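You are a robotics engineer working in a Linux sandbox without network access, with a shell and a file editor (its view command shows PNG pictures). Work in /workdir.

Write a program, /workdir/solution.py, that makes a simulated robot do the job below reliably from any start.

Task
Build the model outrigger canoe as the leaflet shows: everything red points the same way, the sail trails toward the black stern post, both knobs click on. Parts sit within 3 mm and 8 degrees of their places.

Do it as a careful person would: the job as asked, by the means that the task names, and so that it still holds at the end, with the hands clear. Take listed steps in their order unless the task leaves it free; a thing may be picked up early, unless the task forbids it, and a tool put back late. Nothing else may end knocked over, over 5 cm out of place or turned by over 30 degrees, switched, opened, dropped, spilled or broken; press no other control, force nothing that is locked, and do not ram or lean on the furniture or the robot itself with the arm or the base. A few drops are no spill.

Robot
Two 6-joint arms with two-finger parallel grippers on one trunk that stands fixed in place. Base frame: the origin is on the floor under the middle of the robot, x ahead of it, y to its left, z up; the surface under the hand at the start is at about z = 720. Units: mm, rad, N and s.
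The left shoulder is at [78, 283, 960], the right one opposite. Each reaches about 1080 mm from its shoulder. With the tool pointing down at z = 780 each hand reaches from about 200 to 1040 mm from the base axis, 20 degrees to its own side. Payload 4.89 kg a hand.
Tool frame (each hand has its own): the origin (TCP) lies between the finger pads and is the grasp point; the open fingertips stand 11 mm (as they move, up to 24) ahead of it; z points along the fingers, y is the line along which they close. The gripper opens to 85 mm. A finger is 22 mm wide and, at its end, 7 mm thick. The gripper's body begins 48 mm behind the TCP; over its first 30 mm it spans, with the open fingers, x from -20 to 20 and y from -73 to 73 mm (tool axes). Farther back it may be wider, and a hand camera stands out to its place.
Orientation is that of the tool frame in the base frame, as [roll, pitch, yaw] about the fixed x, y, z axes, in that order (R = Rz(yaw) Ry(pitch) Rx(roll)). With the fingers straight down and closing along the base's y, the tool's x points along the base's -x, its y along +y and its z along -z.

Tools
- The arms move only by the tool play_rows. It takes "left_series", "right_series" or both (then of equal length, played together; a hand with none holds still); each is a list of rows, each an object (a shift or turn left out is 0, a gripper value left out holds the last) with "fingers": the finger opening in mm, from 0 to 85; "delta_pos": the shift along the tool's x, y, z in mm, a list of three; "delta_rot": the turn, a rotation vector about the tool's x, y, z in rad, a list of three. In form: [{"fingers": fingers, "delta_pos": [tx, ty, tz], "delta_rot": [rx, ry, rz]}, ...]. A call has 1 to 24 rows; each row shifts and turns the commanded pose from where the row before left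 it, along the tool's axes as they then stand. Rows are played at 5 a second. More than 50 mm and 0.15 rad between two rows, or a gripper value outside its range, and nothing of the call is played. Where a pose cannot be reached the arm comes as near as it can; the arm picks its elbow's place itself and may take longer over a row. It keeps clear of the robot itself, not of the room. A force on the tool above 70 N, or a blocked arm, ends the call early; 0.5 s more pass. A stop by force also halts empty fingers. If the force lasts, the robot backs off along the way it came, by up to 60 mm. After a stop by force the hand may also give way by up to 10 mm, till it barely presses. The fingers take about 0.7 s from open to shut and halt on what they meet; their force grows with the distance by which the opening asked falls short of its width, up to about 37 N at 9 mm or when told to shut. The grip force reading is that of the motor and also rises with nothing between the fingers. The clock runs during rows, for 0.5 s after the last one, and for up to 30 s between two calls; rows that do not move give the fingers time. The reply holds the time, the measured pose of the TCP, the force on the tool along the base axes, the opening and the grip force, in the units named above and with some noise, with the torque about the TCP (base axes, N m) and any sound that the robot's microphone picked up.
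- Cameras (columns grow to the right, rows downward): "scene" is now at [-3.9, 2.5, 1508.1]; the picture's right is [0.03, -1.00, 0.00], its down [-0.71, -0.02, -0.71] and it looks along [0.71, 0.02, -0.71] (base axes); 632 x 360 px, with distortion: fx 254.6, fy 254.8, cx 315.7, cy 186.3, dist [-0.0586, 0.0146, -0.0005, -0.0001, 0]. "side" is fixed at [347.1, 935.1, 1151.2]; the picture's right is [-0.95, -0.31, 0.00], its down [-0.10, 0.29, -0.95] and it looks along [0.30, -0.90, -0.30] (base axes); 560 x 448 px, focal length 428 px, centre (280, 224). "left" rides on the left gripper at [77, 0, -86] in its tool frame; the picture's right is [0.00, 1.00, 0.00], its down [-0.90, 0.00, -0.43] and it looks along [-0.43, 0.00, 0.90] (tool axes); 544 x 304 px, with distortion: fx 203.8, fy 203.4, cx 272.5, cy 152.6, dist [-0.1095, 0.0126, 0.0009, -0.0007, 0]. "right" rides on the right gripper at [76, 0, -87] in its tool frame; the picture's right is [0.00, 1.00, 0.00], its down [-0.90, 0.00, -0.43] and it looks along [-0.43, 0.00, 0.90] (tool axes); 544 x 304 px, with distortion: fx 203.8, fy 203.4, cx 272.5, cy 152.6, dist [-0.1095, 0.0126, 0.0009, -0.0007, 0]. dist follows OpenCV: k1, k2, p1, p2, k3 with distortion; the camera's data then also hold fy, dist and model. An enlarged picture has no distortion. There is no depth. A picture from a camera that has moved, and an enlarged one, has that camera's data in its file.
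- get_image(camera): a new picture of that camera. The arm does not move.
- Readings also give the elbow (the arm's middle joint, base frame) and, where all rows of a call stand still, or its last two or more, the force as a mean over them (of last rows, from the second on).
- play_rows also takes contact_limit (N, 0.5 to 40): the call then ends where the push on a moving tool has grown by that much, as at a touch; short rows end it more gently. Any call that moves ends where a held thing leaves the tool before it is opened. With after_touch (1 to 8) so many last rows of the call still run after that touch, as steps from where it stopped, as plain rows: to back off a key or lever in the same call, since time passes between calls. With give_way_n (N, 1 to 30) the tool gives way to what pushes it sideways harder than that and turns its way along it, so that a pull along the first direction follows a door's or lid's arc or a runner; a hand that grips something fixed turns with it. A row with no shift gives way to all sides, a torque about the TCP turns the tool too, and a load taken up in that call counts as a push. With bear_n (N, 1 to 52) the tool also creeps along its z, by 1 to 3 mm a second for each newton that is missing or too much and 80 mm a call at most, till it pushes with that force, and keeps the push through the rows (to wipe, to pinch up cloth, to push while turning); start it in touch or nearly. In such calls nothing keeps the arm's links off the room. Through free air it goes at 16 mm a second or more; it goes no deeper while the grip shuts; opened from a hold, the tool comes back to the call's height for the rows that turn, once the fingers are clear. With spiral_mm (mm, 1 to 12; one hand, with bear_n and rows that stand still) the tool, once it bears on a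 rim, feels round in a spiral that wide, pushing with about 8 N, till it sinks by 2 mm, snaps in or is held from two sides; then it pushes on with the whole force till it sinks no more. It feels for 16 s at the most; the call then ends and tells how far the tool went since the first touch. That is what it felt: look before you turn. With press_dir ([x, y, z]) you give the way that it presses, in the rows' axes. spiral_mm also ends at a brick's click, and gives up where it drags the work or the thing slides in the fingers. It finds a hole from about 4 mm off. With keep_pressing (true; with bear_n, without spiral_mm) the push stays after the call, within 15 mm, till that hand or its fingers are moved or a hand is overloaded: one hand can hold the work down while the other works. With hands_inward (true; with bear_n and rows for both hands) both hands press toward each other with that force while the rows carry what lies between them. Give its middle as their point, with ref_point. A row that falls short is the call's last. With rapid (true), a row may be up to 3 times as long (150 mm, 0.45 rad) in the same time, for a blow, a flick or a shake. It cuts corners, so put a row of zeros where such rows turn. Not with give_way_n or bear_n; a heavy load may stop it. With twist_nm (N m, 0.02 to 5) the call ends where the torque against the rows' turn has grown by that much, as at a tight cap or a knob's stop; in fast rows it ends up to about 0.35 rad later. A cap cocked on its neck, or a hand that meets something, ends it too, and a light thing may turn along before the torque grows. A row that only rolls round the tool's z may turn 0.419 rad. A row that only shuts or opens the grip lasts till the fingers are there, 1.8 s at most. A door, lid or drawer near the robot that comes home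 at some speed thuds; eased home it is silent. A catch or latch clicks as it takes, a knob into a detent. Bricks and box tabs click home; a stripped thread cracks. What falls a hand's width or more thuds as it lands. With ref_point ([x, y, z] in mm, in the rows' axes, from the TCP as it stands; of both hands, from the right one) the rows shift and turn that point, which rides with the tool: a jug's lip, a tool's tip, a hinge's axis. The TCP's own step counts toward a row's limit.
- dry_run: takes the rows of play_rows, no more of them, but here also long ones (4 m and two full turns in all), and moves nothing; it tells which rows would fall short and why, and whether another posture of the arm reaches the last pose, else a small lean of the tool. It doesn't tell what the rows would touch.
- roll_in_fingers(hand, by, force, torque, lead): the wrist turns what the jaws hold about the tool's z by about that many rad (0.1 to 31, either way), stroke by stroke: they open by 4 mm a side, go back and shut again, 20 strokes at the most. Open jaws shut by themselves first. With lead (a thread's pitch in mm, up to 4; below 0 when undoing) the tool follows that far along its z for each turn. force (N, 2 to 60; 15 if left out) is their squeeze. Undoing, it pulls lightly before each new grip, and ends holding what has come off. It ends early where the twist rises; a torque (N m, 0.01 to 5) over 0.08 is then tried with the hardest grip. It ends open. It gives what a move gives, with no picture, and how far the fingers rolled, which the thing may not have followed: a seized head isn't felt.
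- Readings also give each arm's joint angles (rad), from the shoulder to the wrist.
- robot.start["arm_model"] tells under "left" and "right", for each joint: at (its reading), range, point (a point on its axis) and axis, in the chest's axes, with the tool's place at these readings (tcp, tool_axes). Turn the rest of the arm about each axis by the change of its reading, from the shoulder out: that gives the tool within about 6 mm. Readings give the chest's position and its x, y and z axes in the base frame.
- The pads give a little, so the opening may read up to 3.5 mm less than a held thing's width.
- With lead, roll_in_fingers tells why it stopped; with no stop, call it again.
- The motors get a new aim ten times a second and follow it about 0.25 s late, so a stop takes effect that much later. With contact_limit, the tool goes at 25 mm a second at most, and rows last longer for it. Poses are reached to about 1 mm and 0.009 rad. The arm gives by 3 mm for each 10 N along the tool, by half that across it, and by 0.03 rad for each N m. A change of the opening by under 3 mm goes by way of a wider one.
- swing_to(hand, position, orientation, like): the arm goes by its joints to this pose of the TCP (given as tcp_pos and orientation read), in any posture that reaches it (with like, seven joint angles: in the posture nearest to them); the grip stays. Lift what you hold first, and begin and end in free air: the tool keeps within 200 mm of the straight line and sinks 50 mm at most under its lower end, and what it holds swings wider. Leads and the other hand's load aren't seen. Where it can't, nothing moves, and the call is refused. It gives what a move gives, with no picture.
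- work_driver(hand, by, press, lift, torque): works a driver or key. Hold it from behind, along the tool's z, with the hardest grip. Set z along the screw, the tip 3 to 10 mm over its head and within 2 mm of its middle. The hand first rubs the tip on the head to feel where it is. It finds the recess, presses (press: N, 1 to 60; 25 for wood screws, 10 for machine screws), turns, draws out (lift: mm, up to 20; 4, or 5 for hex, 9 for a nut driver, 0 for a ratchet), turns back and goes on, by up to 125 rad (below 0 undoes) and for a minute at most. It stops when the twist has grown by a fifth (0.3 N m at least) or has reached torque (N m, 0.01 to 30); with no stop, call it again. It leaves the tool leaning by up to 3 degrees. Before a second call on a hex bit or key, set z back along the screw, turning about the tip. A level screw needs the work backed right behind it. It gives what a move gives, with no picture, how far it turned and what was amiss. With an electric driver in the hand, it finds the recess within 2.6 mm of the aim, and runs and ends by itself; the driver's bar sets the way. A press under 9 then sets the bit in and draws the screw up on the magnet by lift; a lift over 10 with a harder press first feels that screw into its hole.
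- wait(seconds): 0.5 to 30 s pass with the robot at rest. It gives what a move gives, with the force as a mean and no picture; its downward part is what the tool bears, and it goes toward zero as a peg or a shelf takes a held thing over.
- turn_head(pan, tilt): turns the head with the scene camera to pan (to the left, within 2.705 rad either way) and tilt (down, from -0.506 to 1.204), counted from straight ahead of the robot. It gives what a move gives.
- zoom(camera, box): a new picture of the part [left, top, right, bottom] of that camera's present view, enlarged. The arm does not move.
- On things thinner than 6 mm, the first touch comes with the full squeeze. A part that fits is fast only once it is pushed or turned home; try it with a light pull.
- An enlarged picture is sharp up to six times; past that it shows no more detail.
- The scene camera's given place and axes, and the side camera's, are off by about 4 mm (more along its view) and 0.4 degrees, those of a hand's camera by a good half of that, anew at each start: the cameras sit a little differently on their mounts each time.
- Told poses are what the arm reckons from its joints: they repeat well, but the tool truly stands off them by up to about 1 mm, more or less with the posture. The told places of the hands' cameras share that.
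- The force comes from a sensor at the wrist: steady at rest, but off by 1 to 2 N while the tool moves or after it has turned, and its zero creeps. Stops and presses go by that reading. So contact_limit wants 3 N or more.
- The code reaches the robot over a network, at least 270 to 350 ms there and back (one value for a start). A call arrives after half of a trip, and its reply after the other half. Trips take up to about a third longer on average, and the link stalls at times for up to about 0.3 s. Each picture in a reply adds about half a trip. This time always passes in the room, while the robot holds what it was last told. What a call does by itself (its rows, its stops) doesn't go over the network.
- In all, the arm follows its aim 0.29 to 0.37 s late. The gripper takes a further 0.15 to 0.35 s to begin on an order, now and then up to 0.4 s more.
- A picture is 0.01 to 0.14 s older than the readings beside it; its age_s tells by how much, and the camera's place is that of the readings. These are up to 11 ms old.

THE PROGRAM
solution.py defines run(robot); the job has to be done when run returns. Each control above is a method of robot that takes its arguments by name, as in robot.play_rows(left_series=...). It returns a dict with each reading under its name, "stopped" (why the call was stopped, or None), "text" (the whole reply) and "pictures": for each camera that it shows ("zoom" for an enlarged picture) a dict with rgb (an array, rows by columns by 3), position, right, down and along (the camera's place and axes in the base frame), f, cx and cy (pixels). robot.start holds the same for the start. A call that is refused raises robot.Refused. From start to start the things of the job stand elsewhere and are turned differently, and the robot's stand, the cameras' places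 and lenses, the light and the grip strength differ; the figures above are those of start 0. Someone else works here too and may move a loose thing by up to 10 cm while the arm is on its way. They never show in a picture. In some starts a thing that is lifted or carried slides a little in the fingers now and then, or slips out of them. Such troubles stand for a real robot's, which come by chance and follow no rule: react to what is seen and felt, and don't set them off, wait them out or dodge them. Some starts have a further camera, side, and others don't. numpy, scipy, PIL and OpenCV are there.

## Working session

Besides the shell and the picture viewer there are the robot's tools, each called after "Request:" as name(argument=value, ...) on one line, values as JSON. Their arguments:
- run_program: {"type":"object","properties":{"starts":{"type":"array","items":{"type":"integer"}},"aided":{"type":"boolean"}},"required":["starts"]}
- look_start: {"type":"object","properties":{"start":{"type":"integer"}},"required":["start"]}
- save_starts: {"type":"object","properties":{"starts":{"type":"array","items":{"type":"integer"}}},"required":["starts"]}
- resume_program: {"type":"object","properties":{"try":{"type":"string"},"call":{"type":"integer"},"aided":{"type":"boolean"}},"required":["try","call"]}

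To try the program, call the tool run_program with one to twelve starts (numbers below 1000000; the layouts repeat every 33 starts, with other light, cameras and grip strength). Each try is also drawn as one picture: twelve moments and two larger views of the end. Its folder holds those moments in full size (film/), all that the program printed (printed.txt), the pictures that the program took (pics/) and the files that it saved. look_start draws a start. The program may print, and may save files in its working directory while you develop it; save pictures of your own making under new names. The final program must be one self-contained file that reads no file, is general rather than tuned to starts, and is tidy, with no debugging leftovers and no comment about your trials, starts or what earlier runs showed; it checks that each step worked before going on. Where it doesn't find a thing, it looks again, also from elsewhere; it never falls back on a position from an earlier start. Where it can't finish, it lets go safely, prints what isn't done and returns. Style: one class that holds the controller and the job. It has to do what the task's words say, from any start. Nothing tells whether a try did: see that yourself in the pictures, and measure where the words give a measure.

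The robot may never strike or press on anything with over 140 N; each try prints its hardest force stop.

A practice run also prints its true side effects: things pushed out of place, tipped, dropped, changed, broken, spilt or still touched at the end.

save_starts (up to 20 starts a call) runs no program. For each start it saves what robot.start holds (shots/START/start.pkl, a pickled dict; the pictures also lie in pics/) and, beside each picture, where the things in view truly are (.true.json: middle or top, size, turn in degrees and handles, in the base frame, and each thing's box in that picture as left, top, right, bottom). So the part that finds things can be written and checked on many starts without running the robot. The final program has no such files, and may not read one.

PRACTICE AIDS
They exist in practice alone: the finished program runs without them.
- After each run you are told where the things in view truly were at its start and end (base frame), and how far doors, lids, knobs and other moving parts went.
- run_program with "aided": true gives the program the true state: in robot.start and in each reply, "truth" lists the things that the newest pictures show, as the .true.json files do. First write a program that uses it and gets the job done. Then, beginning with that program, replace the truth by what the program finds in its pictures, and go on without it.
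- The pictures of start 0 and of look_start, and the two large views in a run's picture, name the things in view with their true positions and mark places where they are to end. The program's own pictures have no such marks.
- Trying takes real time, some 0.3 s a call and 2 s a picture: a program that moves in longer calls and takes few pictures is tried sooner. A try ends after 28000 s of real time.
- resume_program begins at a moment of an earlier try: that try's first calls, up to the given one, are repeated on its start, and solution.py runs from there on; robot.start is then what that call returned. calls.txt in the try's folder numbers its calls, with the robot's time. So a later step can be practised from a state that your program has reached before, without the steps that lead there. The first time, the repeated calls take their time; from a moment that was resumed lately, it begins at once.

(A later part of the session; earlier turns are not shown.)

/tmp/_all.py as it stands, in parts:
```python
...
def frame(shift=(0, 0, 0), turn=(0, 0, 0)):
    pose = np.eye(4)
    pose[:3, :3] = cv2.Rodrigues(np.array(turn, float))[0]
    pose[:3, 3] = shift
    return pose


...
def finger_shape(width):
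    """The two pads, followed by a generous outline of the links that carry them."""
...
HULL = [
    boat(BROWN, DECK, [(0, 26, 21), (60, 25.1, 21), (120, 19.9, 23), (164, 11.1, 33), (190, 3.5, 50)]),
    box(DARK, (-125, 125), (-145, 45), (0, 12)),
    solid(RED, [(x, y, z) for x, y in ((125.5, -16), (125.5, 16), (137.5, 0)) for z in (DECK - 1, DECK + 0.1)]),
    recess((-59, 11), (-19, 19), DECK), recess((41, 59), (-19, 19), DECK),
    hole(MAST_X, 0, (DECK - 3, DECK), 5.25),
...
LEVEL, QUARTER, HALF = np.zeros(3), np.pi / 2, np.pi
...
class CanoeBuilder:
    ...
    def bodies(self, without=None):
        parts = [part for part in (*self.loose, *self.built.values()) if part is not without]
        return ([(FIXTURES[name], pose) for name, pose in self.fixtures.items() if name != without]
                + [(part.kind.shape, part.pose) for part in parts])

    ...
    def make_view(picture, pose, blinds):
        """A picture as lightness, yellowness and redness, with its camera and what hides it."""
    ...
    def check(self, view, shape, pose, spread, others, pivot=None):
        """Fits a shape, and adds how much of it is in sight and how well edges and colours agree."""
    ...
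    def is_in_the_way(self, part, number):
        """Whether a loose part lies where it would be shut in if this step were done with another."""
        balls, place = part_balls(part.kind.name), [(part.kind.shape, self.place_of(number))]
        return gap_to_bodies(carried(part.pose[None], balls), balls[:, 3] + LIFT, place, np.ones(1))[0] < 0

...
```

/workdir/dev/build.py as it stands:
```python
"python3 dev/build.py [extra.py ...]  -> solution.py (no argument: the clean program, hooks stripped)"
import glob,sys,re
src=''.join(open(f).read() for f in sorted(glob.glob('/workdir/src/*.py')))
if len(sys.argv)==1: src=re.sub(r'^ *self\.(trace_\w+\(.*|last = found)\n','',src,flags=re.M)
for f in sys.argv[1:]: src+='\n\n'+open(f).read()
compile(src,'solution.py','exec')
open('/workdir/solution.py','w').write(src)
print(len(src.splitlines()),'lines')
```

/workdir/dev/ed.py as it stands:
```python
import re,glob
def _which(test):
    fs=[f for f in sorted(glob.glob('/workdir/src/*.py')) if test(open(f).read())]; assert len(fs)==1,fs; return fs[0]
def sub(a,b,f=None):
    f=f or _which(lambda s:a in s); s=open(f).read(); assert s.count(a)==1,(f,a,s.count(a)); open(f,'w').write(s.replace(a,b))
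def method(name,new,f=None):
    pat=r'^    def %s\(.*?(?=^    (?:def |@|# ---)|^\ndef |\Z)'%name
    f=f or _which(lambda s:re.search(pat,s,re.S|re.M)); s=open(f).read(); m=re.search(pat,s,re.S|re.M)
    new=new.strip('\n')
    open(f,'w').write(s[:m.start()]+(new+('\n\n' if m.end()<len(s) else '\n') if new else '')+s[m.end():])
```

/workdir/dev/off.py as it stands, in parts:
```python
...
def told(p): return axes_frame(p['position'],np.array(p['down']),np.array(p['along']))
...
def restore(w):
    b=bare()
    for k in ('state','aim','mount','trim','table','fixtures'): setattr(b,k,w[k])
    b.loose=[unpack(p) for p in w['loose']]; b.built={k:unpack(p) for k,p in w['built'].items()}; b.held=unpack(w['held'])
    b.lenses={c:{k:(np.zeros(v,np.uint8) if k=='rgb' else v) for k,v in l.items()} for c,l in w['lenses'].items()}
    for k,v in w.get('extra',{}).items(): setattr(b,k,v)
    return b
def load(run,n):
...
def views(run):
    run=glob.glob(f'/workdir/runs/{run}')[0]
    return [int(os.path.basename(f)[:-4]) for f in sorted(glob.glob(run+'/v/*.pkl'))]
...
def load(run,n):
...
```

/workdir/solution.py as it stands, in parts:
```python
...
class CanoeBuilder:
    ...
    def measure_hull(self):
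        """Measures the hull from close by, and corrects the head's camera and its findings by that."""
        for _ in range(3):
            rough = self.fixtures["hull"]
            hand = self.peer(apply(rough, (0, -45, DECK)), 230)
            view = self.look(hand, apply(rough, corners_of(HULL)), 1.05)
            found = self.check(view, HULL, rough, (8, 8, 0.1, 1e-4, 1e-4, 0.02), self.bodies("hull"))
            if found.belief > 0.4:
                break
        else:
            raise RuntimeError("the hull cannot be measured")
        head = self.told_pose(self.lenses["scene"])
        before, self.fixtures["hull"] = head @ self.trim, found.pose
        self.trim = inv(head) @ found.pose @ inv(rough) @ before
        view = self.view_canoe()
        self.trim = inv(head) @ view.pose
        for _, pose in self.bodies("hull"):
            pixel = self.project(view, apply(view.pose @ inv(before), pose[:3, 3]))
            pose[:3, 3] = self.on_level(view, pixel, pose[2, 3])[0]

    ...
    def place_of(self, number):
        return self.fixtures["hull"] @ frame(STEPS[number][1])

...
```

View /tmp/m.png

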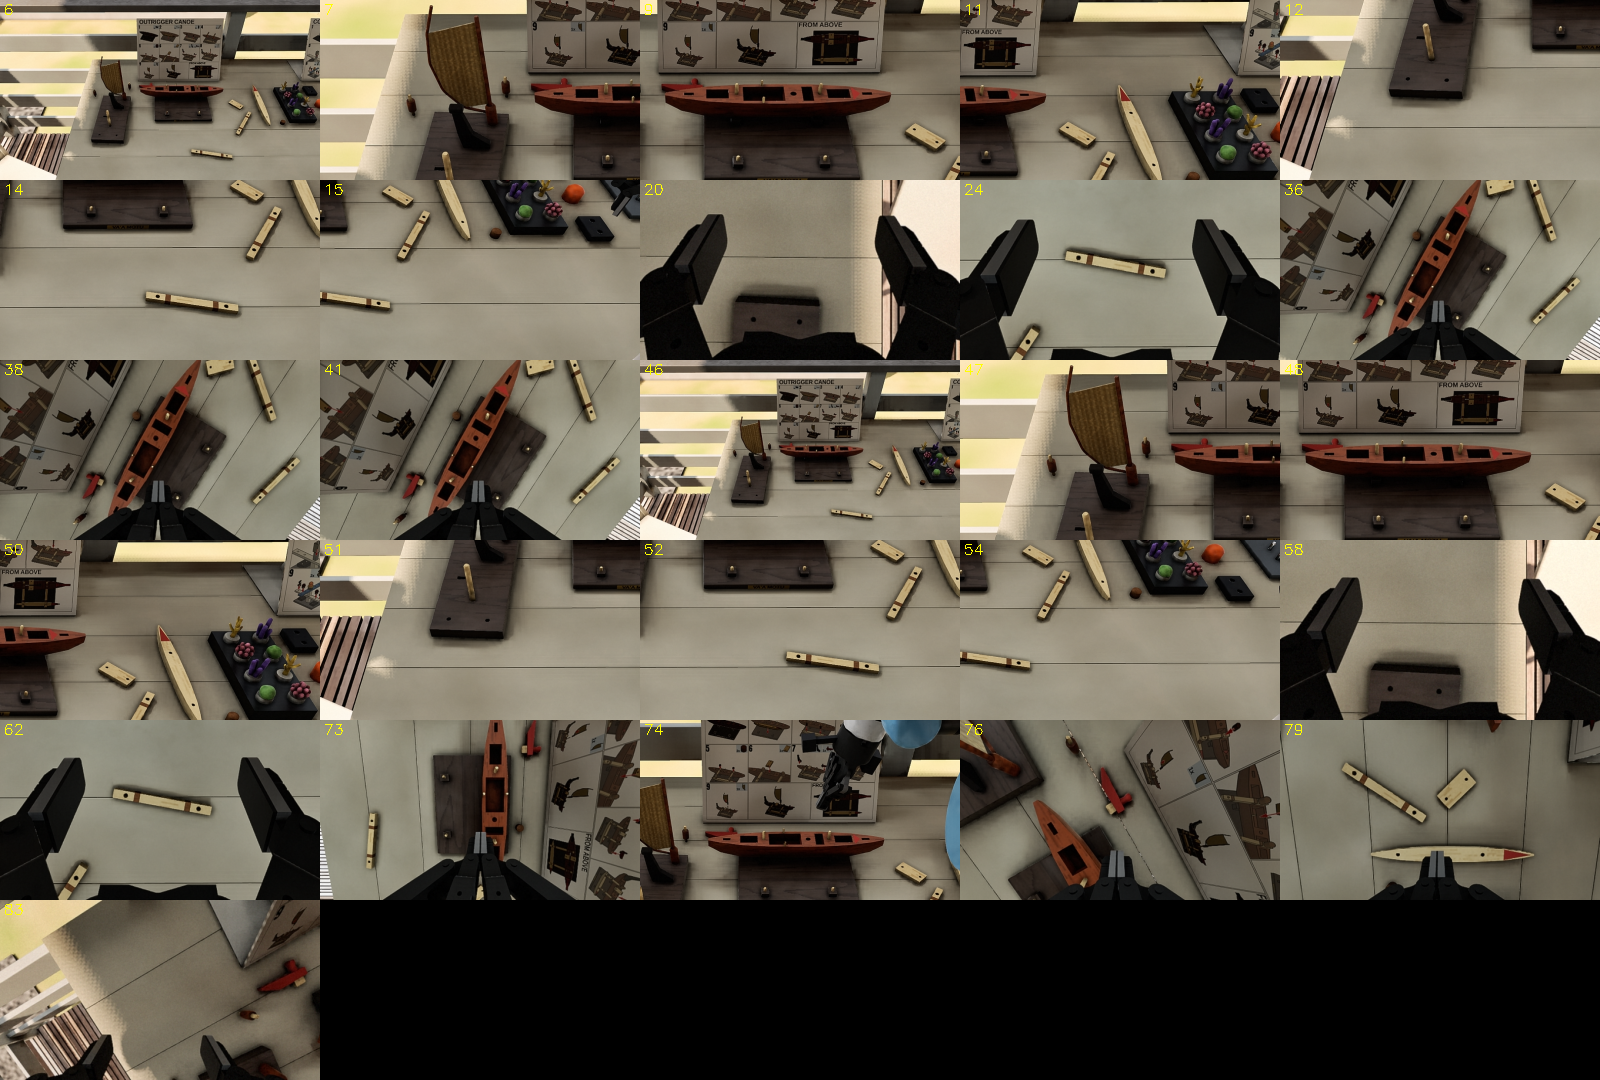

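```bash
cd /workdir && cat > /tmp/a.py <<'E'
exec(open('/workdir/dev/off.py').read())
import json
b,v0,d=load('030_start137',122); b.upset={}; b.trail=[]; b.held=None
H=frame((885,-130,720),Z*-QUARTER); b.table=720
b.loose=[]; b.built={}; b.fixtures={'hull':H}
def V(n):
    p=json.load(open(f'runs/032_start169/pics/{n}_zoom.json')); p['rgb']=cv2.imread(f'runs/032_start169/pics/{n}_zoom.png')[:,:,::-1].copy()
    P=told(p); T=P@inv(b.mount['right'])
    return b.make_view(p,P,[(finger_shape(0),T)])
for n in (36,38,41,73):
    v=V(n); out=[]
    for s in ((0,0,0),(8,0,0),(-8,8,0),(15,-8,0),(-20,0,0),(0,20,0)):
        f=b.check(v,HULL,frame(s)@H,(8, 8, 0.1, 1e-4, 1e-4, 0.02),[]); out.append('s%.2f b%.2f %s'%(f.support,f.belief,(f.pose-H)[:2,3].round(1)))
    print(n,out)
for r in sorted(glob.glob('runs/030_*')+glob.glob('runs/023_*')):
  r=r[5:]
  for n in views(r)[:14]:
    d=pickle.load(open(f'/workdir/runs/{r}/v/{n:03d}.pkl','rb'))
    if d['stack'][-1]=='measure_hull':
        b,v,d=load(r,n); f=b.check(v,HULL,b.fixtures['hull'],(8, 8, 0.1, 1e-4, 1e-4, 0.02),b.bodies('hull'))
        g=b.check(v,HULL,frame((45,35,0))@b.fixtures['hull'],(8, 8, 0.1, 1e-4, 1e-4, 0.02),b.bodies('hull'))
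        print(r,n,'s%.2f b%.2f'%(f.support,f.belief),(f.pose-b.fixtures['hull'])[:2,3].round(1),'wrong s%.2f b%.2f'%(g.support,g.belief))
E
OMP_NUM_THREADS=1 python3 /tmp/a.py
```

```text
Traceback (most recent call last):
  File "/tmp/a.py", line 11, in <module>
    v=V(n); out=[]
  File "/tmp/a.py", line 7, in V
    p=json.load(open(f'runs/032_start169/pics/{n}_zoom.json')); p['rgb']=cv2.imread(f'runs/032_start169/pics/{n}_zoom.png')[:,:,::-1].copy()
                ~~~~^^^^^^^^^^^^^^^^^^^^^^^^^^^^^^^^^^^^^^^^^
FileNotFoundError: [Errno 2] No such file or directory: 'runs/032_start169/pics/36_zoom.json'
```

```bash
cd /workdir && sed -i 's/{n}_zoom/{n:03d}_zoom/g' /tmp/a.py && OMP_NUM_THREADS=1 python3 /tmp/a.py
```

```text
36 ['s0.86 b0.86 [0.8 0.6]', 's0.86 b0.86 [0.8 0.6]', 's0.86 b0.86 [0.8 0.6]', 's0.86 b0.86 [0.8 0.6]', 's0.23 b0.21 [-15.2   0.6]', 's0.86 b0.86 [0.8 0.6]']
38 ['s0.85 b0.85 [0.9 0.6]', 's0.85 b0.85 [0.9 0.6]', 's0.85 b0.85 [0.9 0.6]', 's0.85 b0.85 [0.9 0.5]', 's0.22 b0.20 [-15.1   0.6]', 's0.85 b0.85 [0.9 0.6]']
41 ['s0.86 b0.86 [0.9 0.6]', 's0.86 b0.86 [0.9 0.6]', 's0.86 b0.86 [0.9 0.6]', 's0.86 b0.86 [0.9 0.5]', 's0.22 b0.21 [-15.    0.6]', 's0.85 b0.85 [0.9 0.6]']
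73 ['s0.87 b0.87 [-1.7 -1. ]', 's0.87 b0.87 [-1.7 -1. ]', 's0.87 b0.87 [-1.7 -1. ]', 's0.87 b0.87 [-1.7 -1.1]', 's0.87 b0.87 [-1.7 -1. ]', 's0.65 b0.65 [-1.7  3.4]']
023_start21 26 s0.85 b0.85 [-1.8 -7.6] wrong s0.17 b0.07
023_start26 25 s0.80 b0.80 [ 1.5 -6.5] wrong s0.17 b0.13
023_start31 26 s0.79 b0.79 [-9.2  6.8] wrong s0.14 b0.11
023_start59 25 s0.83 b0.83 [ 0.5 -9. ] wrong s0.14 b0.10
023_start64 26 s0.78 b0.78 [-5.9 -0.5] wrong s0.11 b0.04
023_start97 26 s0.81 b0.81 [-12.7  -9.9] wrong s0.18 b0.05
030_start117 25 s0.81 b0.81 [ 1.5 -3.3] wrong s0.16 b0.06
030_start132 26 s0.86 b0.86 [-14.   -2.1] wrong s0.15 b0.09
030_start134 26 s0.72 b0.72 [-3.3 -3.2] wrong s0.15 b0.05
030_start135 25 s0.86 b0.86 [-9.6  0.2] wrong s0.19 b0.11
030_start136 25 s0.83 b0.83 [-6.6 -9.6] wrong s0.15 b0.05
030_start137 25 s0.85 b0.85 [-11.5  -2. ] wrong s0.17 b0.06
030_start138 25 s0.86 b0.86 [-2.1 -1.7] wrong s0.14 b0.05
030_start139 25 s0.79 b0.79 [ 3.4 -2.3] wrong s0.16 b0.13
030_start140 25 s0.78 b0.78 [-11.8   5.6] wrong s0.15 b0.11
030_start141 25 s0.80 b0.80 [-6.1 -0.4] wrong s0.18 b0.13
030_start143 25 s0.85 b0.85 [-3.8 -4.1] wrong s0.14 b0.05
030_start163 26 s0.70 b0.70 [11.8 -8.1] wrong s0.15 b0.12
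```

```bash
cd /workdir && cat > /tmp/e.py <<'E'
exec(open('/workdir/dev/ed.py').read())
sub('''            found = self.check(view, HULL, rough, (8, 8, 0.1, 1e-4, 1e-4, 0.02), self.bodies("hull"))
''','''            fits = [self.check(view, HULL, frame(shift) @ rough, (8, 8, 0.1, 1e-4, 1e-4, 0.02), self.bodies("hull"))
                    for shift in product((0, -20, 20), (0, -20, 20), [0])]
            found = max(fits, key=lambda found: found.belief)
''')
E
python3 /tmp/e.py && python3 dev/build.py && awk 'length>120' solution.py; grep -c "trace_\|self.last\b" solution.py; cat > /tmp/a.py <<'E'
exec(open('/workdir/dev/off.py').read())
w=pickle.load(open('/workdir/runs/030_start132/v/at97.w','rb')); b=restore(w)
for p in b.loose:
    if p.kind.name=='boom':
        print(b.is_in_the_way(p,3), 5-30*b.is_in_the_way(p,3)); p.pose=b.place_of(3)@frame((20,-90,-35),X*0.3); print(b.is_in_the_way(p,3),b.is_in_the_way(p,4))
E
OMP_NUM_THREADS=1 python3 /tmp/a.py; diff dev/keep/clean_032.py solution.py; cp solution.py dev/keep/clean_033.py; rm -rf dev/keep/src_033; cp -r src dev/keep/src_033
```

```text
2076 lines
0
False 5
True False
False 5
True False
315a316
> PLANKS = {"float": X, "boom": Y, "seat": Y}    # the parts that lie on two pegs, and their long axes
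1243c1244,1246
<             found = self.check(view, HULL, rough, (8, 8, 0.1, 1e-4, 1e-4, 0.02), self.bodies("hull"))
---
>             fits = [self.check(view, HULL, frame(shift) @ rough, (8, 8, 0.1, 1e-4, 1e-4, 0.02), self.bodies("hull"))
>                     for shift in product((0, -20, 20), (0, -20, 20), [0])]
>             found = max(fits, key=lambda found: found.belief)
1595a1599,1603
>     def is_in_the_way(self, part, number):
>         """Whether a loose part lies where it would be shut in if this step were done with another."""
>         balls, place = part_balls(part.kind.name), [(part.kind.shape, self.place_of(number))]
>         return gap_to_bodies(carried(part.pose[None], balls), balls[:, 3] + LIFT, place, np.ones(1))[0] < 0
> 
1611c1619,1620
<             route = min(routes, key=lambda route: route.cost + 20 * (route.part.belief <= SURE))
---
>             route = min(routes, key=lambda route: route.cost + 20 * (route.part.belief <= SURE)
>                         - 30 * self.is_in_the_way(route.part, number))
1667a1677,1686
>     def fit_along(self, views, kind, pose, rival):
>         """The fit of a plank that has shifted along its length, if that clearly beats the rival fit."""
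>         along = PLANKS[kind.name]
>         spread = np.r_[0.5 + 4 * along, 0.01, 0.01, 0.01]
>         fits = [self.fit(views, kind.shape, pose @ frame(along * shift), spread, self.bodies(),
>                          pose @ frame(along * shift)) for shift in range(-72, 73, 12)]
>         found = max(fits, key=lambda found: found.support)
>         shifted = norm((found.pose - rival.pose)[:3, 3]) > 2
>         return found if shifted and found.support > rival.support + 0.04 else rival
> 
1680a1700,1701
>         if held.kind.name in PLANKS:
>             found = self.fit_along(views, held.kind, pose, found)
1829,1830c1850,1851
<             if not self.is_clear(hand, above, held.width, None, 3):
<                 raise RuntimeError(f"the {kind.name} has turned too far in the fingers")
---
>             if norm((held.grip - grip)[:3, 3]) > 30 or not self.is_clear(hand, above, held.width, None, 3):
>                 raise RuntimeError(f"the {kind.name} has moved too far in the fingers")
1852c1873
<         if kind.name not in ("float", "boom", "seat") and -10 < sunk < 2 + 5 * ray[2]:
---
>         if kind.name not in PLANKS and -10 < sunk < 2 + 5 * ray[2]:
```

Request:
run_program(starts=[176,175,177,178,179,180,181,182,184,186,197,202])

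```text
start 176: the program ran to its end; ended at 654 s after 292 calls; force stops 0; side effects: none; picture: runs/033_start176/film.png
truly, at the start (base frame, mm): outrigger float middle [661.0, -498.0, 731.0], turned -175.0 degrees; strut middle [750.0, 102.0, 743.0], turned -127.0 degrees; boom middle [631.0, -364.0, 725.0], turned -88.0 degrees; strut middle [558.0, 315.0, 743.0], turned -31.0 degrees; boom middle [606.0, -409.0, 725.0], turned -81.0 degrees; canoe seat middle [518.0, -177.0, 724.0], turned -3.0 degrees; prow board middle [560.0, 270.0, 726.0], turned -5.0 degrees; stern post middle [825.0, 220.0, 779.0], turned -87.0 degrees; mast middle [714.0, 229.0, 777.0], turned -87.0 degrees; sail middle [884.0, 242.0, 855.0], turned -87.0 degrees; boom knob middle [859.0, -251.0, 728.0], turned 1.0 degrees; boom knob middle [870.0, -206.0, 728.0], turned 34.0 degrees; canoe hull middle [735.0, -130.0, 764.0], turned -90.0 degrees; parts block middle [774.0, 232.0, 746.0], turned -87.0 degrees
truly, at the end (base frame, mm): outrigger float middle [670.0, -150.0, 755.0], turned -90.0 degrees; strut middle [670.0, -200.0, 777.0], turned -121.0 degrees; boom middle [728.0, -200.0, 793.0], turned -90.0 degrees; strut middle [670.0, -60.0, 777.0], turned -1.0 degrees; boom middle [728.0, -60.0, 793.0], turned -90.0 degrees; canoe seat middle [785.0, -104.0, 792.0], turned -90.0 degrees; prow board middle [785.0, -304.0, 798.0], turned -90.0 degrees; stern post middle [785.0, 35.0, 825.0], turned -90.0 degrees; mast middle [785.0, -154.0, 817.0], turned -150.0 degrees; sail middle [785.0, -105.0, 948.0], turned -90.0 degrees; boom knob middle [785.0, -200.0, 807.0], turned 17.0 degrees; boom knob middle [785.0, -60.0, 807.0], turned 6.0 degrees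; green coral middle [659.0, -617.0, 749.0], turned -90.0 degrees; pink coral middle [659.0, -673.0, 753.0], turned -90.0 degrees; purple coral middle [713.0, -618.0, 757.0], turned -90.0 degrees; yellow coral middle [713.0, -673.0, 761.0], turned -40.0 degrees
the canoe is built

start 175: the program ran to its end; ended at 700 s after 300 calls; force stops 0; side effects: none; picture: runs/033_start175/film.png
truly, at the start (base frame, mm): outrigger float middle [572.0, -428.0, 731.0], turned 9.0 degrees; strut middle [559.0, 267.0, 743.0], turned 109.0 degrees; boom middle [699.0, -301.0, 725.0], turned -88.0 degrees; strut middle [517.0, 185.0, 743.0], turned -65.0 degrees; boom middle [564.0, -251.0, 725.0], turned -87.0 degrees; canoe seat middle [522.0, -151.0, 724.0], turned 81.0 degrees; prow board middle [480.0, 260.0, 726.0], turned -5.0 degrees; stern post middle [814.0, 319.0, 779.0], turned -83.0 degrees; mast middle [703.0, 322.0, 777.0], turned -83.0 degrees; sail middle [872.0, 344.0, 855.0], turned -83.0 degrees; boom knob middle [843.0, -438.0, 728.0], turned 135.0 degrees; boom knob middle [833.0, -208.0, 728.0], turned -96.0 degrees; parts block middle [763.0, 329.0, 746.0], turned -83.0 degrees; canoe hull middle [685.0, -30.0, 764.0], turned -90.0 degrees; purple coral middle [663.0, -518.0, 757.0], turned -90.0 degrees; green coral middle [609.0, -517.0, 749.0], turned -90.0 degrees
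truly, at the end (base frame, mm): outrigger float middle [620.0, -50.0, 755.0], turned -90.0 degrees; strut middle [621.0, 40.0, 777.0], turned -161.0 degrees; boom middle [678.0, 40.0, 793.0], turned -90.0 degrees; strut middle [620.0, -100.0, 777.0], turned -92.0 degrees; boom middle [677.0, -100.0, 793.0], turned -90.0 degrees; canoe seat middle [735.0, -4.0, 792.0], turned 90.0 degrees; prow board middle [735.0, -204.0, 798.0], turned -90.0 degrees; stern post middle [735.0, 135.0, 825.0], turned -90.0 degrees; mast middle [735.0, -54.0, 817.0], turned -118.0 degrees; sail middle [735.0, -5.0, 948.0], turned -91.0 degrees; boom knob middle [735.0, -100.0, 807.0], turned 150.0 degrees; boom knob middle [735.0, 40.0, 807.0], turned -155.0 degrees; pink coral middle [609.0, -573.0, 753.0], turned -90.0 degrees; green coral middle [609.0, -517.0, 749.0], turned -90.0 degrees; ballast weight middle [590.0, -665.0, 728.0], turned -90.0 degrees; yellow coral middle [663.0, -573.0, 761.0], turned -40.0 degrees
the canoe is built

start 177: the program ran to its end; ended at 747 s after 306 calls; force stops 0; side effects: none; picture: runs/033_start177/film.png
truly, at the start (base frame, mm): outrigger float middle [655.0, -419.0, 731.0], turned 169.0 degrees; strut middle [634.0, 399.0, 743.0], turned 114.0 degrees; boom middle [535.0, -190.0, 725.0], turned -124.0 degrees; strut middle [843.0, 227.0, 743.0], turned 120.0 degrees; boom middle [940.0, -355.0, 725.0], turned 17.0 degrees; canoe seat middle [876.0, -355.0, 724.0], turned -172.0 degrees; prow board middle [773.0, 212.0, 726.0], turned 10.0 degrees; stern post middle [682.0, 279.0, 779.0], turned -88.0 degrees; mast middle [571.0, 289.0, 777.0], turned -88.0 degrees; sail middle [741.0, 300.0, 855.0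], turned -88.0 degrees; boom knob middle [815.0, -288.0, 728.0], turned 63.0 degrees; boom knob middle [865.0, 6.0, 728.0], turned 32.0 degrees; parts block middle [631.0, 292.0, 746.0], turned -88.0 degrees; canoe hull middle [735.0, -30.0, 764.0], turned -90.0 degrees
truly, at the end (base frame, mm): outrigger float middle [670.0, -50.0, 755.0], turned -90.0 degrees; strut middle [671.0, -100.0, 777.0], turned 76.0 degrees; boom middle [728.0, 40.0, 793.0], turned -90.0 degrees; strut middle [671.0, 40.0, 777.0], turned -163.0 degrees; boom middle [728.0, -100.0, 793.0], turned -90.0 degrees; canoe seat middle [785.0, -5.0, 792.0], turned -90.0 degrees; prow board middle [785.0, -204.0, 798.0], turned -90.0 degrees; stern post middle [785.0, 134.0, 825.0], turned -90.0 degrees; mast middle [785.0, -54.0, 817.0], turned -105.0 degrees; sail middle [785.0, -3.0, 947.0], turned -90.0 degrees; boom knob middle [785.0, 40.0, 807.0], turned -41.0 degrees; boom knob middle [785.0, -100.0, 807.0], turned 8.0 degrees; pink coral middle [659.0, -573.0, 753.0], turned -90.0 degrees; green coral middle [659.0, -517.0, 749.0], turned -90.0 degrees; ballast weight middle [640.0, -665.0, 728.0], turned -90.0 degrees; yellow coral middle [713.0, -573.0, 761.0], turned -40.0 degrees
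the canoe is built

start 178: the program ran to its end; ended at 622 s after 280 calls; force stops 0; side effects: none; picture: runs/033_start178/film.png
truly, at the start (base frame, mm): outrigger float middle [736.0, -481.0, 731.0], turned -7.0 degrees; strut middle [833.0, 110.0, 743.0], turned -49.0 degrees; boom middle [417.0, -207.0, 725.0], turned 24.0 degrees; strut middle [705.0, 135.0, 743.0], turned -153.0 degrees; boom middle [507.0, -416.0, 725.0], turned -49.0 degrees; canoe seat middle [766.0, -368.0, 724.0], turned -26.0 degrees; prow board middle [493.0, 348.0, 726.0], turned -60.0 degrees; stern post middle [824.0, 238.0, 779.0], turned -104.0 degrees; mast middle [721.0, 280.0, 777.0], turned -104.0 degrees; sail middle [887.0, 241.0, 855.0], turned -104.0 degrees; boom knob middle [902.0, -443.0, 728.0], turned 160.0 degrees; boom knob middle [847.0, -180.0, 728.0], turned -140.0 degrees; canoe hull middle [685.0, -80.0, 764.0], turned -90.0 degrees; parts block middle [780.0, 265.0, 746.0], turned -104.0 degrees; green coral middle [609.0, -567.0, 749.0], turned -90.0 degrees; purple coral middle [663.0, -568.0, 757.0], turned -90.0 degrees
truly, at the end (base frame, mm): outrigger float middle [620.0, -100.0, 755.0], turned -90.0 degrees; strut middle [620.0, -11.0, 777.0], turned -128.0 degrees; boom middle [677.0, -10.0, 793.0], turned 90.0 degrees; strut middle [620.0, -150.0, 777.0], turned -171.0 degrees; boom middle [678.0, -150.0, 793.0], turned 90.0 degrees; canoe seat middle [735.0, -54.0, 792.0], turned -90.0 degrees; prow board middle [735.0, -254.0, 798.0], turned -90.0 degrees; stern post middle [735.0, 85.0, 825.0], turned -90.0 degrees; mast middle [734.0, -104.0, 817.0], turned -135.0 degrees; sail middle [733.0, -53.0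, 947.0], turned -90.0 degrees; boom knob middle [735.0, -10.0, 807.0], turned 74.0 degrees; boom knob middle [735.0, -150.0, 807.0], turned -128.0 degrees; pink coral middle [609.0, -623.0, 753.0], turned -90.0 degrees; green coral middle [609.0, -567.0, 749.0], turned -90.0 degrees; yellow coral middle [663.0, -623.0, 761.0], turned -40.0 degrees; purple coral middle [663.0, -568.0, 757.0], turned -90.0 degrees
the canoe is built

start 179: the program ran to its end; ended at 639 s after 267 calls; force stops 0; side effects: none; picture: runs/033_start179/film.png
truly, at the start (base frame, mm): outrigger float middle [748.0, -353.0, 731.0], turned -1.0 degrees; strut middle [593.0, 271.0, 727.0], turned -168.0 degrees; boom middle [813.0, -209.0, 725.0], turned -86.0 degrees; strut middle [658.0, 150.0, 743.0], turned -77.0 degrees; boom middle [869.0, -270.0, 725.0], turned 105.0 degrees; canoe seat middle [1041.0, -283.0, 724.0], turned -12.0 degrees; prow board middle [869.0, 294.0, 734.0], turned -149.0 degrees; stern post middle [746.0, 344.0, 779.0], turned -90.0 degrees; mast middle [636.0, 359.0, 777.0], turned -90.0 degrees; sail middle [806.0, 362.0, 855.0], turned -90.0 degrees; boom knob middle [975.0, -358.0, 728.0], turned -109.0 degrees; boom knob middle [653.0, -423.0, 728.0], turned -10.0 degrees; parts block middle [696.0, 359.0, 746.0], turned -90.0 degrees; canoe hull middle [785.0, 20.0, 764.0], turned -90.0 degrees; green coral middle [709.0, -467.0, 749.0], turned -90.0 degrees
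truly, at the end (base frame, mm): outrigger float middle [720.0, 0.0, 755.0], turned -90.0 degrees; strut middle [720.0, 90.0, 777.0], turned 165.0 degrees; boom middle [777.0, -50.0, 793.0], turned -90.0 degrees; strut middle [720.0, -50.0, 777.0], turned -91.0 degrees; boom middle [777.0, 89.0, 793.0], turned 90.0 degrees; canoe seat middle [835.0, 45.0, 792.0], turned 90.0 degrees; prow board middle [835.0, -154.0, 798.0], turned -90.0 degrees; stern post middle [835.0, 185.0, 825.0], turned -90.0 degrees; mast middle [835.0, -4.0, 817.0], turned -149.0 degrees; sail middle [836.0, 45.0, 948.0], turned -90.0 degrees; boom knob middle [835.0, -50.0, 807.0], turned -106.0 degrees; boom knob middle [835.0, 90.0, 807.0], turned 1.0 degrees; pink coral middle [709.0, -523.0, 753.0], turned -90.0 degrees; ballast weight middle [690.0, -615.0, 728.0], turned -90.0 degrees; green coral middle [709.0, -467.0, 749.0], turned -90.0 degrees; yellow coral middle [763.0, -523.0, 761.0], turned -40.0 degrees
the canoe is built

start 180: the program ran to its end; ended at 704 s after 289 calls; force stops 0; side effects: none; picture: runs/033_start180/film.png
truly, at the start (base frame, mm): outrigger float middle [753.0, -329.0, 731.0], turned -1.0 degrees; strut middle [584.0, 130.0, 743.0], turned -76.0 degrees; boom middle [669.0, -156.0, 725.0], turned 95.0 degrees; strut middle [597.0, -23.0, 743.0], turned -87.0 degrees; boom middle [869.0, 25.0, 725.0], turned -9.0 degrees; canoe seat middle [1075.0, -226.0, 724.0], turned -16.0 degrees; prow board middle [916.0, 424.0, 726.0], turned -110.0 degrees; stern post middle [751.0, 345.0, 779.0], turned -88.0 degrees; mast middle [641.0, 356.0, 777.0], turned -88.0 degrees; sail middle [811.0, 365.0, 855.0], turned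 -88.0 degrees; boom knob middle [573.0, -265.0, 728.0], turned 38.0 degrees; boom knob middle [928.0, -174.0, 728.0], turned -1.0 degrees; parts block middle [701.0, 358.0, 746.0], turned -88.0 degrees; canoe hull middle [735.0, 70.0, 764.0], turned -90.0 degrees; green coral middle [659.0, -417.0, 749.0], turned -90.0 degrees; purple coral middle [713.0, -418.0, 757.0], turned -90.0 degrees
truly, at the end (base frame, mm): outrigger float middle [670.0, 50.0, 755.0], turned -90.0 degrees; strut middle [670.0, 139.0, 777.0], turned -66.0 degrees; boom middle [728.0, 139.0, 793.0], turned 90.0 degrees; strut middle [670.0, 0.0, 777.0], turned -91.0 degrees; boom middle [728.0, -1.0, 793.0], turned 90.0 degrees; canoe seat middle [785.0, 96.0, 792.0], turned 90.0 degrees; prow board middle [785.0, -105.0, 798.0], turned -90.0 degrees; stern post middle [785.0, 234.0, 825.0], turned -90.0 degrees; mast middle [785.0, 46.0, 817.0], turned -105.0 degrees; sail middle [785.0, 97.0, 947.0], turned -89.0 degrees; boom knob middle [785.0, 140.0, 807.0], turned 82.0 degrees; boom knob middle [785.0, 0.0, 807.0], turned 100.0 degrees; ballast weight middle [640.0, -565.0, 728.0], turned -90.0 degrees; pink coral middle [659.0, -473.0, 753.0], turned -90.0 degrees; green coral middle [659.0, -417.0, 749.0], turned -90.0 degrees; yellow coral middle [713.0, -473.0, 761.0], turned -40.0 degrees
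the canoe is built

start 181: the program ran to its end; ended at 808 s after 338 calls; force stops 0; side effects: none; picture: runs/033_start181/film.png
truly, at the start (base frame, mm): outrigger float middle [745.0, -442.0, 731.0], turned 8.0 degrees; strut middle [752.0, 390.0, 743.0], turned -74.0 degrees; boom middle [590.0, -294.0, 725.0], turned -70.0 degrees; strut middle [894.0, 148.0, 743.0], turned -47.0 degrees; boom middle [643.0, -375.0, 725.0], turned 95.0 degrees; canoe seat middle [880.0, -141.0, 724.0], turned 21.0 degrees; prow board middle [670.0, 389.0, 726.0], turned 96.0 degrees; stern post middle [795.0, 270.0, 779.0], turned -90.0 degrees; mast middle [685.0, 285.0, 777.0], turned -90.0 degrees; sail middle [855.0, 288.0, 855.0], turned -90.0 degrees; boom knob middle [923.0, -250.0, 728.0], turned -52.0 degrees; boom knob middle [714.0, -256.0, 728.0], turned 115.0 degrees; canoe hull middle [735.0, -30.0, 764.0], turned -90.0 degrees; parts block middle [745.0, 285.0, 746.0], turned -90.0 degrees; green coral middle [659.0, -517.0, 749.0], turned -90.0 degrees; purple coral middle [713.0, -518.0, 757.0], turned -90.0 degrees
truly, at the end (base frame, mm): outrigger float middle [670.0, -51.0, 755.0], turned -90.0 degrees; strut middle [670.0, -100.0, 777.0], turned -116.0 degrees; boom middle [728.0, -101.0, 793.0], turned -90.0 degrees; strut middle [670.0, 39.0, 777.0], turned -89.0 degrees; boom middle [728.0, 39.0, 793.0], turned 90.0 degrees; canoe seat middle [785.0, -5.0, 792.0], turned 90.0 degrees; prow board middle [785.0, -204.0, 798.0], turned -90.0 degrees; stern post middle [785.0, 135.0, 825.0], turned -90.0 degrees; mast middle [786.0, -54.0, 817.0], turned -116.0 degrees; sail middle [785.0, -5.0, 948.0], turned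 -89.0 degrees; boom knob middle [785.0, -100.0, 807.0], turned -109.0 degrees; boom knob middle [785.0, 40.0, 807.0], turned 106.0 degrees; pink coral middle [659.0, -573.0, 753.0], turned -90.0 degrees; green coral middle [659.0, -517.0, 749.0], turned -90.0 degrees; ballast weight middle [640.0, -665.0, 728.0], turned -90.0 degrees; yellow coral middle [713.0, -573.0, 761.0], turned -40.0 degrees
the right hand was stopped in row 2 (right hand): the held thing left the tool; the commanded pose is now the measured one
the seat has slipped
the canoe is built

start 182: the program ran to its end; ended at 788 s after 337 calls; force stops 0; side effects: none; picture: runs/033_start182/film.png
truly, at the start (base frame, mm): outrigger float middle [822.0, -394.0, 731.0], turned -174.0 degrees; strut middle [810.0, 187.0, 743.0], turned 51.0 degrees; boom middle [720.0, -232.0, 725.0], turned -60.0 degrees; strut middle [522.0, 208.0, 743.0], turned -28.0 degrees; boom middle [810.0, -54.0, 725.0], turned -174.0 degrees; canoe seat middle [550.0, -385.0, 724.0], turned 16.0 degrees; prow board middle [625.0, 446.0, 726.0], turned -158.0 degrees; stern post middle [785.0, 337.0, 779.0], turned -91.0 degrees; mast middle [675.0, 354.0, 777.0], turned -91.0 degrees; sail middle [846.0, 354.0, 855.0], turned -91.0 degrees; boom knob middle [765.0, -319.0, 728.0], turned 43.0 degrees; boom knob middle [835.0, -336.0, 728.0], turned -120.0 degrees; canoe hull middle [685.0, 20.0, 764.0], turned -90.0 degrees; parts block middle [735.0, 353.0, 746.0], turned -91.0 degrees
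truly, at the end (base frame, mm): outrigger float middle [620.0, 0.0, 755.0], turned -90.0 degrees; strut middle [620.0, 90.0, 777.0], turned 81.0 degrees; boom middle [678.0, 90.0, 793.0], turned -90.0 degrees; strut middle [621.0, -50.0, 777.0], turned -40.0 degrees; boom middle [678.0, -50.0, 793.0], turned 90.0 degrees; canoe seat middle [735.0, 46.0, 792.0], turned 90.0 degrees; prow board middle [735.0, -154.0, 798.0], turned -90.0 degrees; stern post middle [735.0, 185.0, 825.0], turned -90.0 degrees; mast middle [735.0, -4.0, 817.0], turned -119.0 degrees; sail middle [734.0, 45.0, 948.0], turned -90.0 degrees; boom knob middle [735.0, 90.0, 807.0], turned 58.0 degrees; boom knob middle [735.0, -50.0, 807.0], turned -83.0 degrees; pink coral middle [609.0, -523.0, 753.0], turned -90.0 degrees; ballast weight middle [590.0, -615.0, 728.0], turned -90.0 degrees; green coral middle [609.0, -467.0, 749.0], turned -90.0 degrees; yellow coral middle [663.0, -523.0, 761.0], turned -40.0 degrees
the seat has slipped
the right hand was stopped in row 1 (right hand): the held thing left the tool; the commanded pose is now the measured one
the canoe is built

start 184: the program ran to its end; ended at 749 s after 288 calls; force stops 0; side effects: none; picture: runs/033_start184/film.png
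truly, at the start (base frame, mm): outrigger float middle [856.0, -253.0, 731.0], turned -5.0 degrees; strut middle [651.0, 432.0, 743.0], turned 74.0 degrees; boom middle [723.0, -173.0, 725.0], turned -93.0 degrees; strut middle [1044.0, 383.0, 743.0], turned -155.0 degrees; boom middle [601.0, 0.0, 725.0], turned 11.0 degrees; canoe seat middle [851.0, -327.0, 724.0], turned -87.0 degrees; prow board middle [585.0, 268.0, 726.0], turned -7.0 degrees; stern post middle [890.0, 370.0, 779.0], turned -86.0 degrees; mast middle [779.0, 377.0, 777.0], turned -86.0 degrees; sail middle [948.0, 392.0, 855.0], turned -86.0 degrees; boom knob middle [965.0, -87.0, 728.0], turned -76.0 degrees; boom knob middle [834.0, -194.0, 728.0], turned 180.0 degrees; parts block middle [839.0, 381.0, 746.0], turned -86.0 degrees
truly, at the end (base frame, mm): outrigger float middle [770.0, 50.0, 755.0], turned -90.0 degrees; strut middle [769.0, 0.0, 777.0], turned 47.0 degrees; boom middle [827.0, 0.0, 793.0], turned -90.0 degrees; strut middle [769.0, 140.0, 777.0], turned 164.0 degrees; boom middle [827.0, 140.0, 793.0], turned 90.0 degrees; canoe seat middle [885.0, 95.0, 792.0], turned 90.0 degrees; prow board middle [885.0, -104.0, 798.0], turned -90.0 degrees; stern post middle [885.0, 235.0, 825.0], turned -90.0 degrees; mast middle [885.0, 46.0, 817.0], turned -120.0 degrees; sail middle [887.0, 95.0, 948.0], turned -91.0 degrees; boom knob middle [885.0, 0.0, 807.0], turned -86.0 degrees; boom knob middle [885.0, 140.0, 807.0], turned -137.0 degrees; ballast weight middle [740.0, -565.0, 728.0], turned -90.0 degrees; pink coral middle [759.0, -473.0, 753.0], turned -90.0 degrees; green coral middle [759.0, -417.0, 749.0], turned -90.0 degrees; yellow coral middle [813.0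, -473.0, 761.0], turned -40.0 degrees
the canoe is built

start 186: the program ran to its end; ended at 653 s after 268 calls; force stops 0; side effects: none; picture: runs/033_start186/film.png
truly, at the start (base frame, mm): outrigger float middle [728.0, -301.0, 731.0], turned 5.0 degrees; strut middle [824.0, 294.0, 743.0], turned 82.0 degrees; boom middle [544.0, -169.0, 725.0], turned -83.0 degrees; strut middle [610.0, 89.0, 743.0], turned -86.0 degrees; boom middle [873.0, -210.0, 725.0], turned 122.0 degrees; canoe seat middle [1061.0, -232.0, 724.0], turned 112.0 degrees; prow board middle [883.0, 192.0, 726.0], turned 82.0 degrees; stern post middle [855.0, 385.0, 779.0], turned -94.0 degrees; mast middle [746.0, 408.0, 777.0], turned -94.0 degrees; sail middle [916.0, 398.0, 855.0], turned -94.0 degrees; boom knob middle [781.0, -362.0, 728.0], turned 36.0 degrees; boom knob middle [921.0, -330.0, 728.0], turned -129.0 degrees; parts block middle [806.0, 403.0, 746.0], turned -94.0 degrees; green coral middle [659.0, -417.0, 749.0], turned -90.0 degrees; purple coral middle [713.0, -418.0, 757.0], turned -90.0 degrees; pink coral middle [767.0, -417.0, 753.0], turned -40.0 degrees
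truly, at the end (base frame, mm): outrigger float middle [670.0, 49.0, 755.0], turned -90.0 degrees; strut middle [671.0, 139.0, 777.0], turned 98.0 degrees; boom middle [728.0, 139.0, 793.0], turned -90.0 degrees; strut middle [670.0, 0.0, 777.0], turned -59.0 degrees; boom middle [728.0, 0.0, 793.0], turned 90.0 degrees; canoe seat middle [785.0, 96.0, 792.0], turned 90.0 degrees; prow board middle [785.0, -104.0, 798.0], turned -90.0 degrees; stern post middle [785.0, 234.0, 825.0], turned -90.0 degrees; mast middle [786.0, 45.0, 817.0], turned -120.0 degrees; sail middle [787.0, 95.0, 948.0], turned -91.0 degrees; boom knob middle [785.0, 0.0, 807.0], turned 130.0 degrees; boom knob middle [785.0, 140.0, 807.0], turned -151.0 degrees; ballast weight middle [640.0, -565.0, 728.0], turned -90.0 degrees; pink coral middle [659.0, -473.0, 753.0], turned -90.0 degrees; green coral middle [659.0, -417.0, 749.0], turned -90.0 degrees; yellow coral middle [713.0, -473.0, 761.0], turned -40.0 degrees
the canoe is built

start 197: the program ran to its end; ended at 630 s after 283 calls; force stops 0; side effects: none; picture: runs/033_start197/film.png
truly, at the start (base frame, mm): outrigger float middle [773.0, -429.0, 731.0], turned -179.0 degrees; strut middle [672.0, 402.0, 743.0], turned 10.0 degrees; boom middle [654.0, -303.0, 725.0], turned -85.0 degrees; strut middle [921.0, 226.0, 743.0], turned -174.0 degrees; boom middle [816.0, -316.0, 725.0], turned -58.0 degrees; canoe seat middle [967.0, -301.0, 724.0], turned 152.0 degrees; prow board middle [530.0, 249.0, 726.0], turned 176.0 degrees; stern post middle [758.0, 268.0, 779.0], turned -95.0 degrees; mast middle [650.0, 292.0, 777.0], turned -95.0 degrees; sail middle [820.0, 280.0, 855.0], turned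 -95.0 degrees; boom knob middle [593.0, -140.0, 728.0], turned 161.0 degrees; boom knob middle [543.0, -182.0, 728.0], turned 154.0 degrees; parts block middle [710.0, 287.0, 746.0], turned -95.0 degrees; canoe hull middle [735.0, -30.0, 764.0], turned -90.0 degrees
truly, at the end (base frame, mm): outrigger float middle [670.0, -51.0, 755.0], turned -90.0 degrees; strut middle [670.0, -101.0, 777.0], turned -35.0 degrees; boom middle [728.0, -100.0, 793.0], turned -90.0 degrees; strut middle [671.0, 39.0, 777.0], turned -166.0 degrees; boom middle [728.0, 39.0, 793.0], turned -90.0 degrees; canoe seat middle [786.0, -5.0, 792.0], turned 90.0 degrees; prow board middle [785.0, -205.0, 798.0], turned -90.0 degrees; stern post middle [786.0, 135.0, 825.0], turned -90.0 degrees; mast middle [785.0, -55.0, 817.0], turned -119.0 degrees; sail middle [784.0, -5.0, 948.0], turned -90.0 degrees; boom knob middle [785.0, 40.0, 807.0], turned 90.0 degrees; boom knob middle [785.0, -100.0, 807.0], turned 165.0 degrees; pink coral middle [659.0, -573.0, 753.0], turned -90.0 degrees; green coral middle [659.0, -517.0, 749.0], turned -90.0 degrees; ballast weight middle [640.0, -665.0, 728.0], turned -90.0 degrees; yellow coral middle [713.0, -573.0, 761.0], turned -40.0 degrees
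the canoe is built

start 202: the program ran to its end; ended at 799 s after 325 calls; force stops 0; side effects: none; picture: runs/033_start202/film.png
truly, at the start (base frame, mm): outrigger float middle [837.0, -491.0, 731.0], turned -1.0 degrees; strut middle [960.0, 117.0, 743.0], turned 113.0 degrees; boom middle [561.0, -223.0, 725.0], turned -11.0 degrees; strut middle [909.0, 279.0, 743.0], turned -7.0 degrees; boom middle [726.0, -389.0, 725.0], turned -124.0 degrees; canoe seat middle [844.0, -383.0, 724.0], turned 134.0 degrees; prow board middle [978.0, 34.0, 726.0], turned 92.0 degrees; stern post middle [805.0, 161.0, 779.0], turned -93.0 degrees; mast middle [696.0, 181.0, 777.0], turned -93.0 degrees; sail middle [866.0, 176.0, 855.0], turned -93.0 degrees; boom knob middle [958.0, -185.0, 728.0], turned -64.0 degrees; boom knob middle [728.0, -557.0, 728.0], turned 102.0 degrees; parts block middle [756.0, 178.0, 746.0], turned -93.0 degrees; canoe hull middle [835.0, -130.0, 764.0], turned -90.0 degrees; green coral middle [759.0, -617.0, 749.0], turned -90.0 degrees
truly, at the end (base frame, mm): outrigger float middle [771.0, -150.0, 755.0], turned -90.0 degrees; strut middle [770.0, -60.0, 777.0], turned 105.0 degrees; boom middle [828.0, -60.0, 793.0], turned 90.0 degrees; strut middle [771.0, -200.0, 777.0], turned -25.0 degrees; boom middle [828.0, -200.0, 793.0], turned -90.0 degrees; canoe seat middle [885.0, -104.0, 792.0], turned 90.0 degrees; prow board middle [886.0, -304.0, 798.0], turned -90.0 degrees; stern post middle [885.0, 35.0, 825.0], turned -89.0 degrees; mast middle [885.0, -154.0, 817.0], turned -153.0 degrees; sail middle [885.0, -104.0, 948.0], turned -90.0 degrees; boom knob middle [885.0, -200.0, 807.0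], turned -46.0 degrees; boom knob middle [885.0, -60.0, 807.0], turned 161.0 degrees; green coral middle [759.0, -617.0, 749.0], turned -90.0 degrees; pink coral middle [759.0, -673.0, 753.0], turned -90.0 degrees; purple coral middle [813.0, -617.0, 757.0], turned -90.0 degrees; ballast weight middle [740.0, -765.0, 728.0], turned -90.0 degrees
the canoe is built
```

```bash
cd /workdir && cmp solution.py dev/keep/clean_033.py && echo same && python3 -c "import ast;t=ast.parse(open('solution.py').read());print([type(n).__name__+':'+getattr(n,'name','') for n in t.body if isinstance(n,(ast.ClassDef,ast.FunctionDef))])" && grep -nE "open\(|truth|pickle|imwrite|trace_" solution.py; ls -d runs/033*; ls runs/033_start202 2>/dev/null
```

```text
same
['FunctionDef:unit', 'FunctionDef:ramp', 'FunctionDef:frame', 'FunctionDef:axes_frame', 'FunctionDef:apply', 'FunctionDef:turn_of', 'FunctionDef:spins', 'FunctionDef:ring', 'FunctionDef:solid', 'FunctionDef:box', 'FunctionDef:rounded_box', 'FunctionDef:plate', 'FunctionDef:lathe', 'FunctionDef:peg', 'FunctionDef:hole', 'FunctionDef:recess', 'FunctionDef:boat', 'FunctionDef:spar', 'FunctionDef:tenon', 'FunctionDef:corners_of', 'FunctionDef:middle_of', 'FunctionDef:fingertip', 'FunctionDef:finger_shape', 'FunctionDef:kind_of', 'FunctionDef:sighting', 'FunctionDef:centre_of', 'FunctionDef:sag_of', 'FunctionDef:step_of', 'FunctionDef:arm_root', 'FunctionDef:arm_frames', 'FunctionDef:joints_for', 'FunctionDef:hand_balls', 'FunctionDef:part_balls', 'FunctionDef:marks_of', 'FunctionDef:carried', 'FunctionDef:gap_to_bodies', 'FunctionDef:gap_to_balls', 'FunctionDef:gap_to_own_arm', 'FunctionDef:headings', 'FunctionDef:clears', 'FunctionDef:cheapest', 'FunctionDef:opening_for', 'FunctionDef:grips_of', 'ClassDef:CanoeBuilder', 'FunctionDef:run']
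runs/033_start175
runs/033_start176
runs/033_start177
runs/033_start178
runs/033_start179
runs/033_start180
runs/033_start181
runs/033_start182
runs/033_start184
runs/033_start186
runs/033_start197
runs/033_start202
calls.txt
film
film.png
pics
printed.txt
solution.py
```

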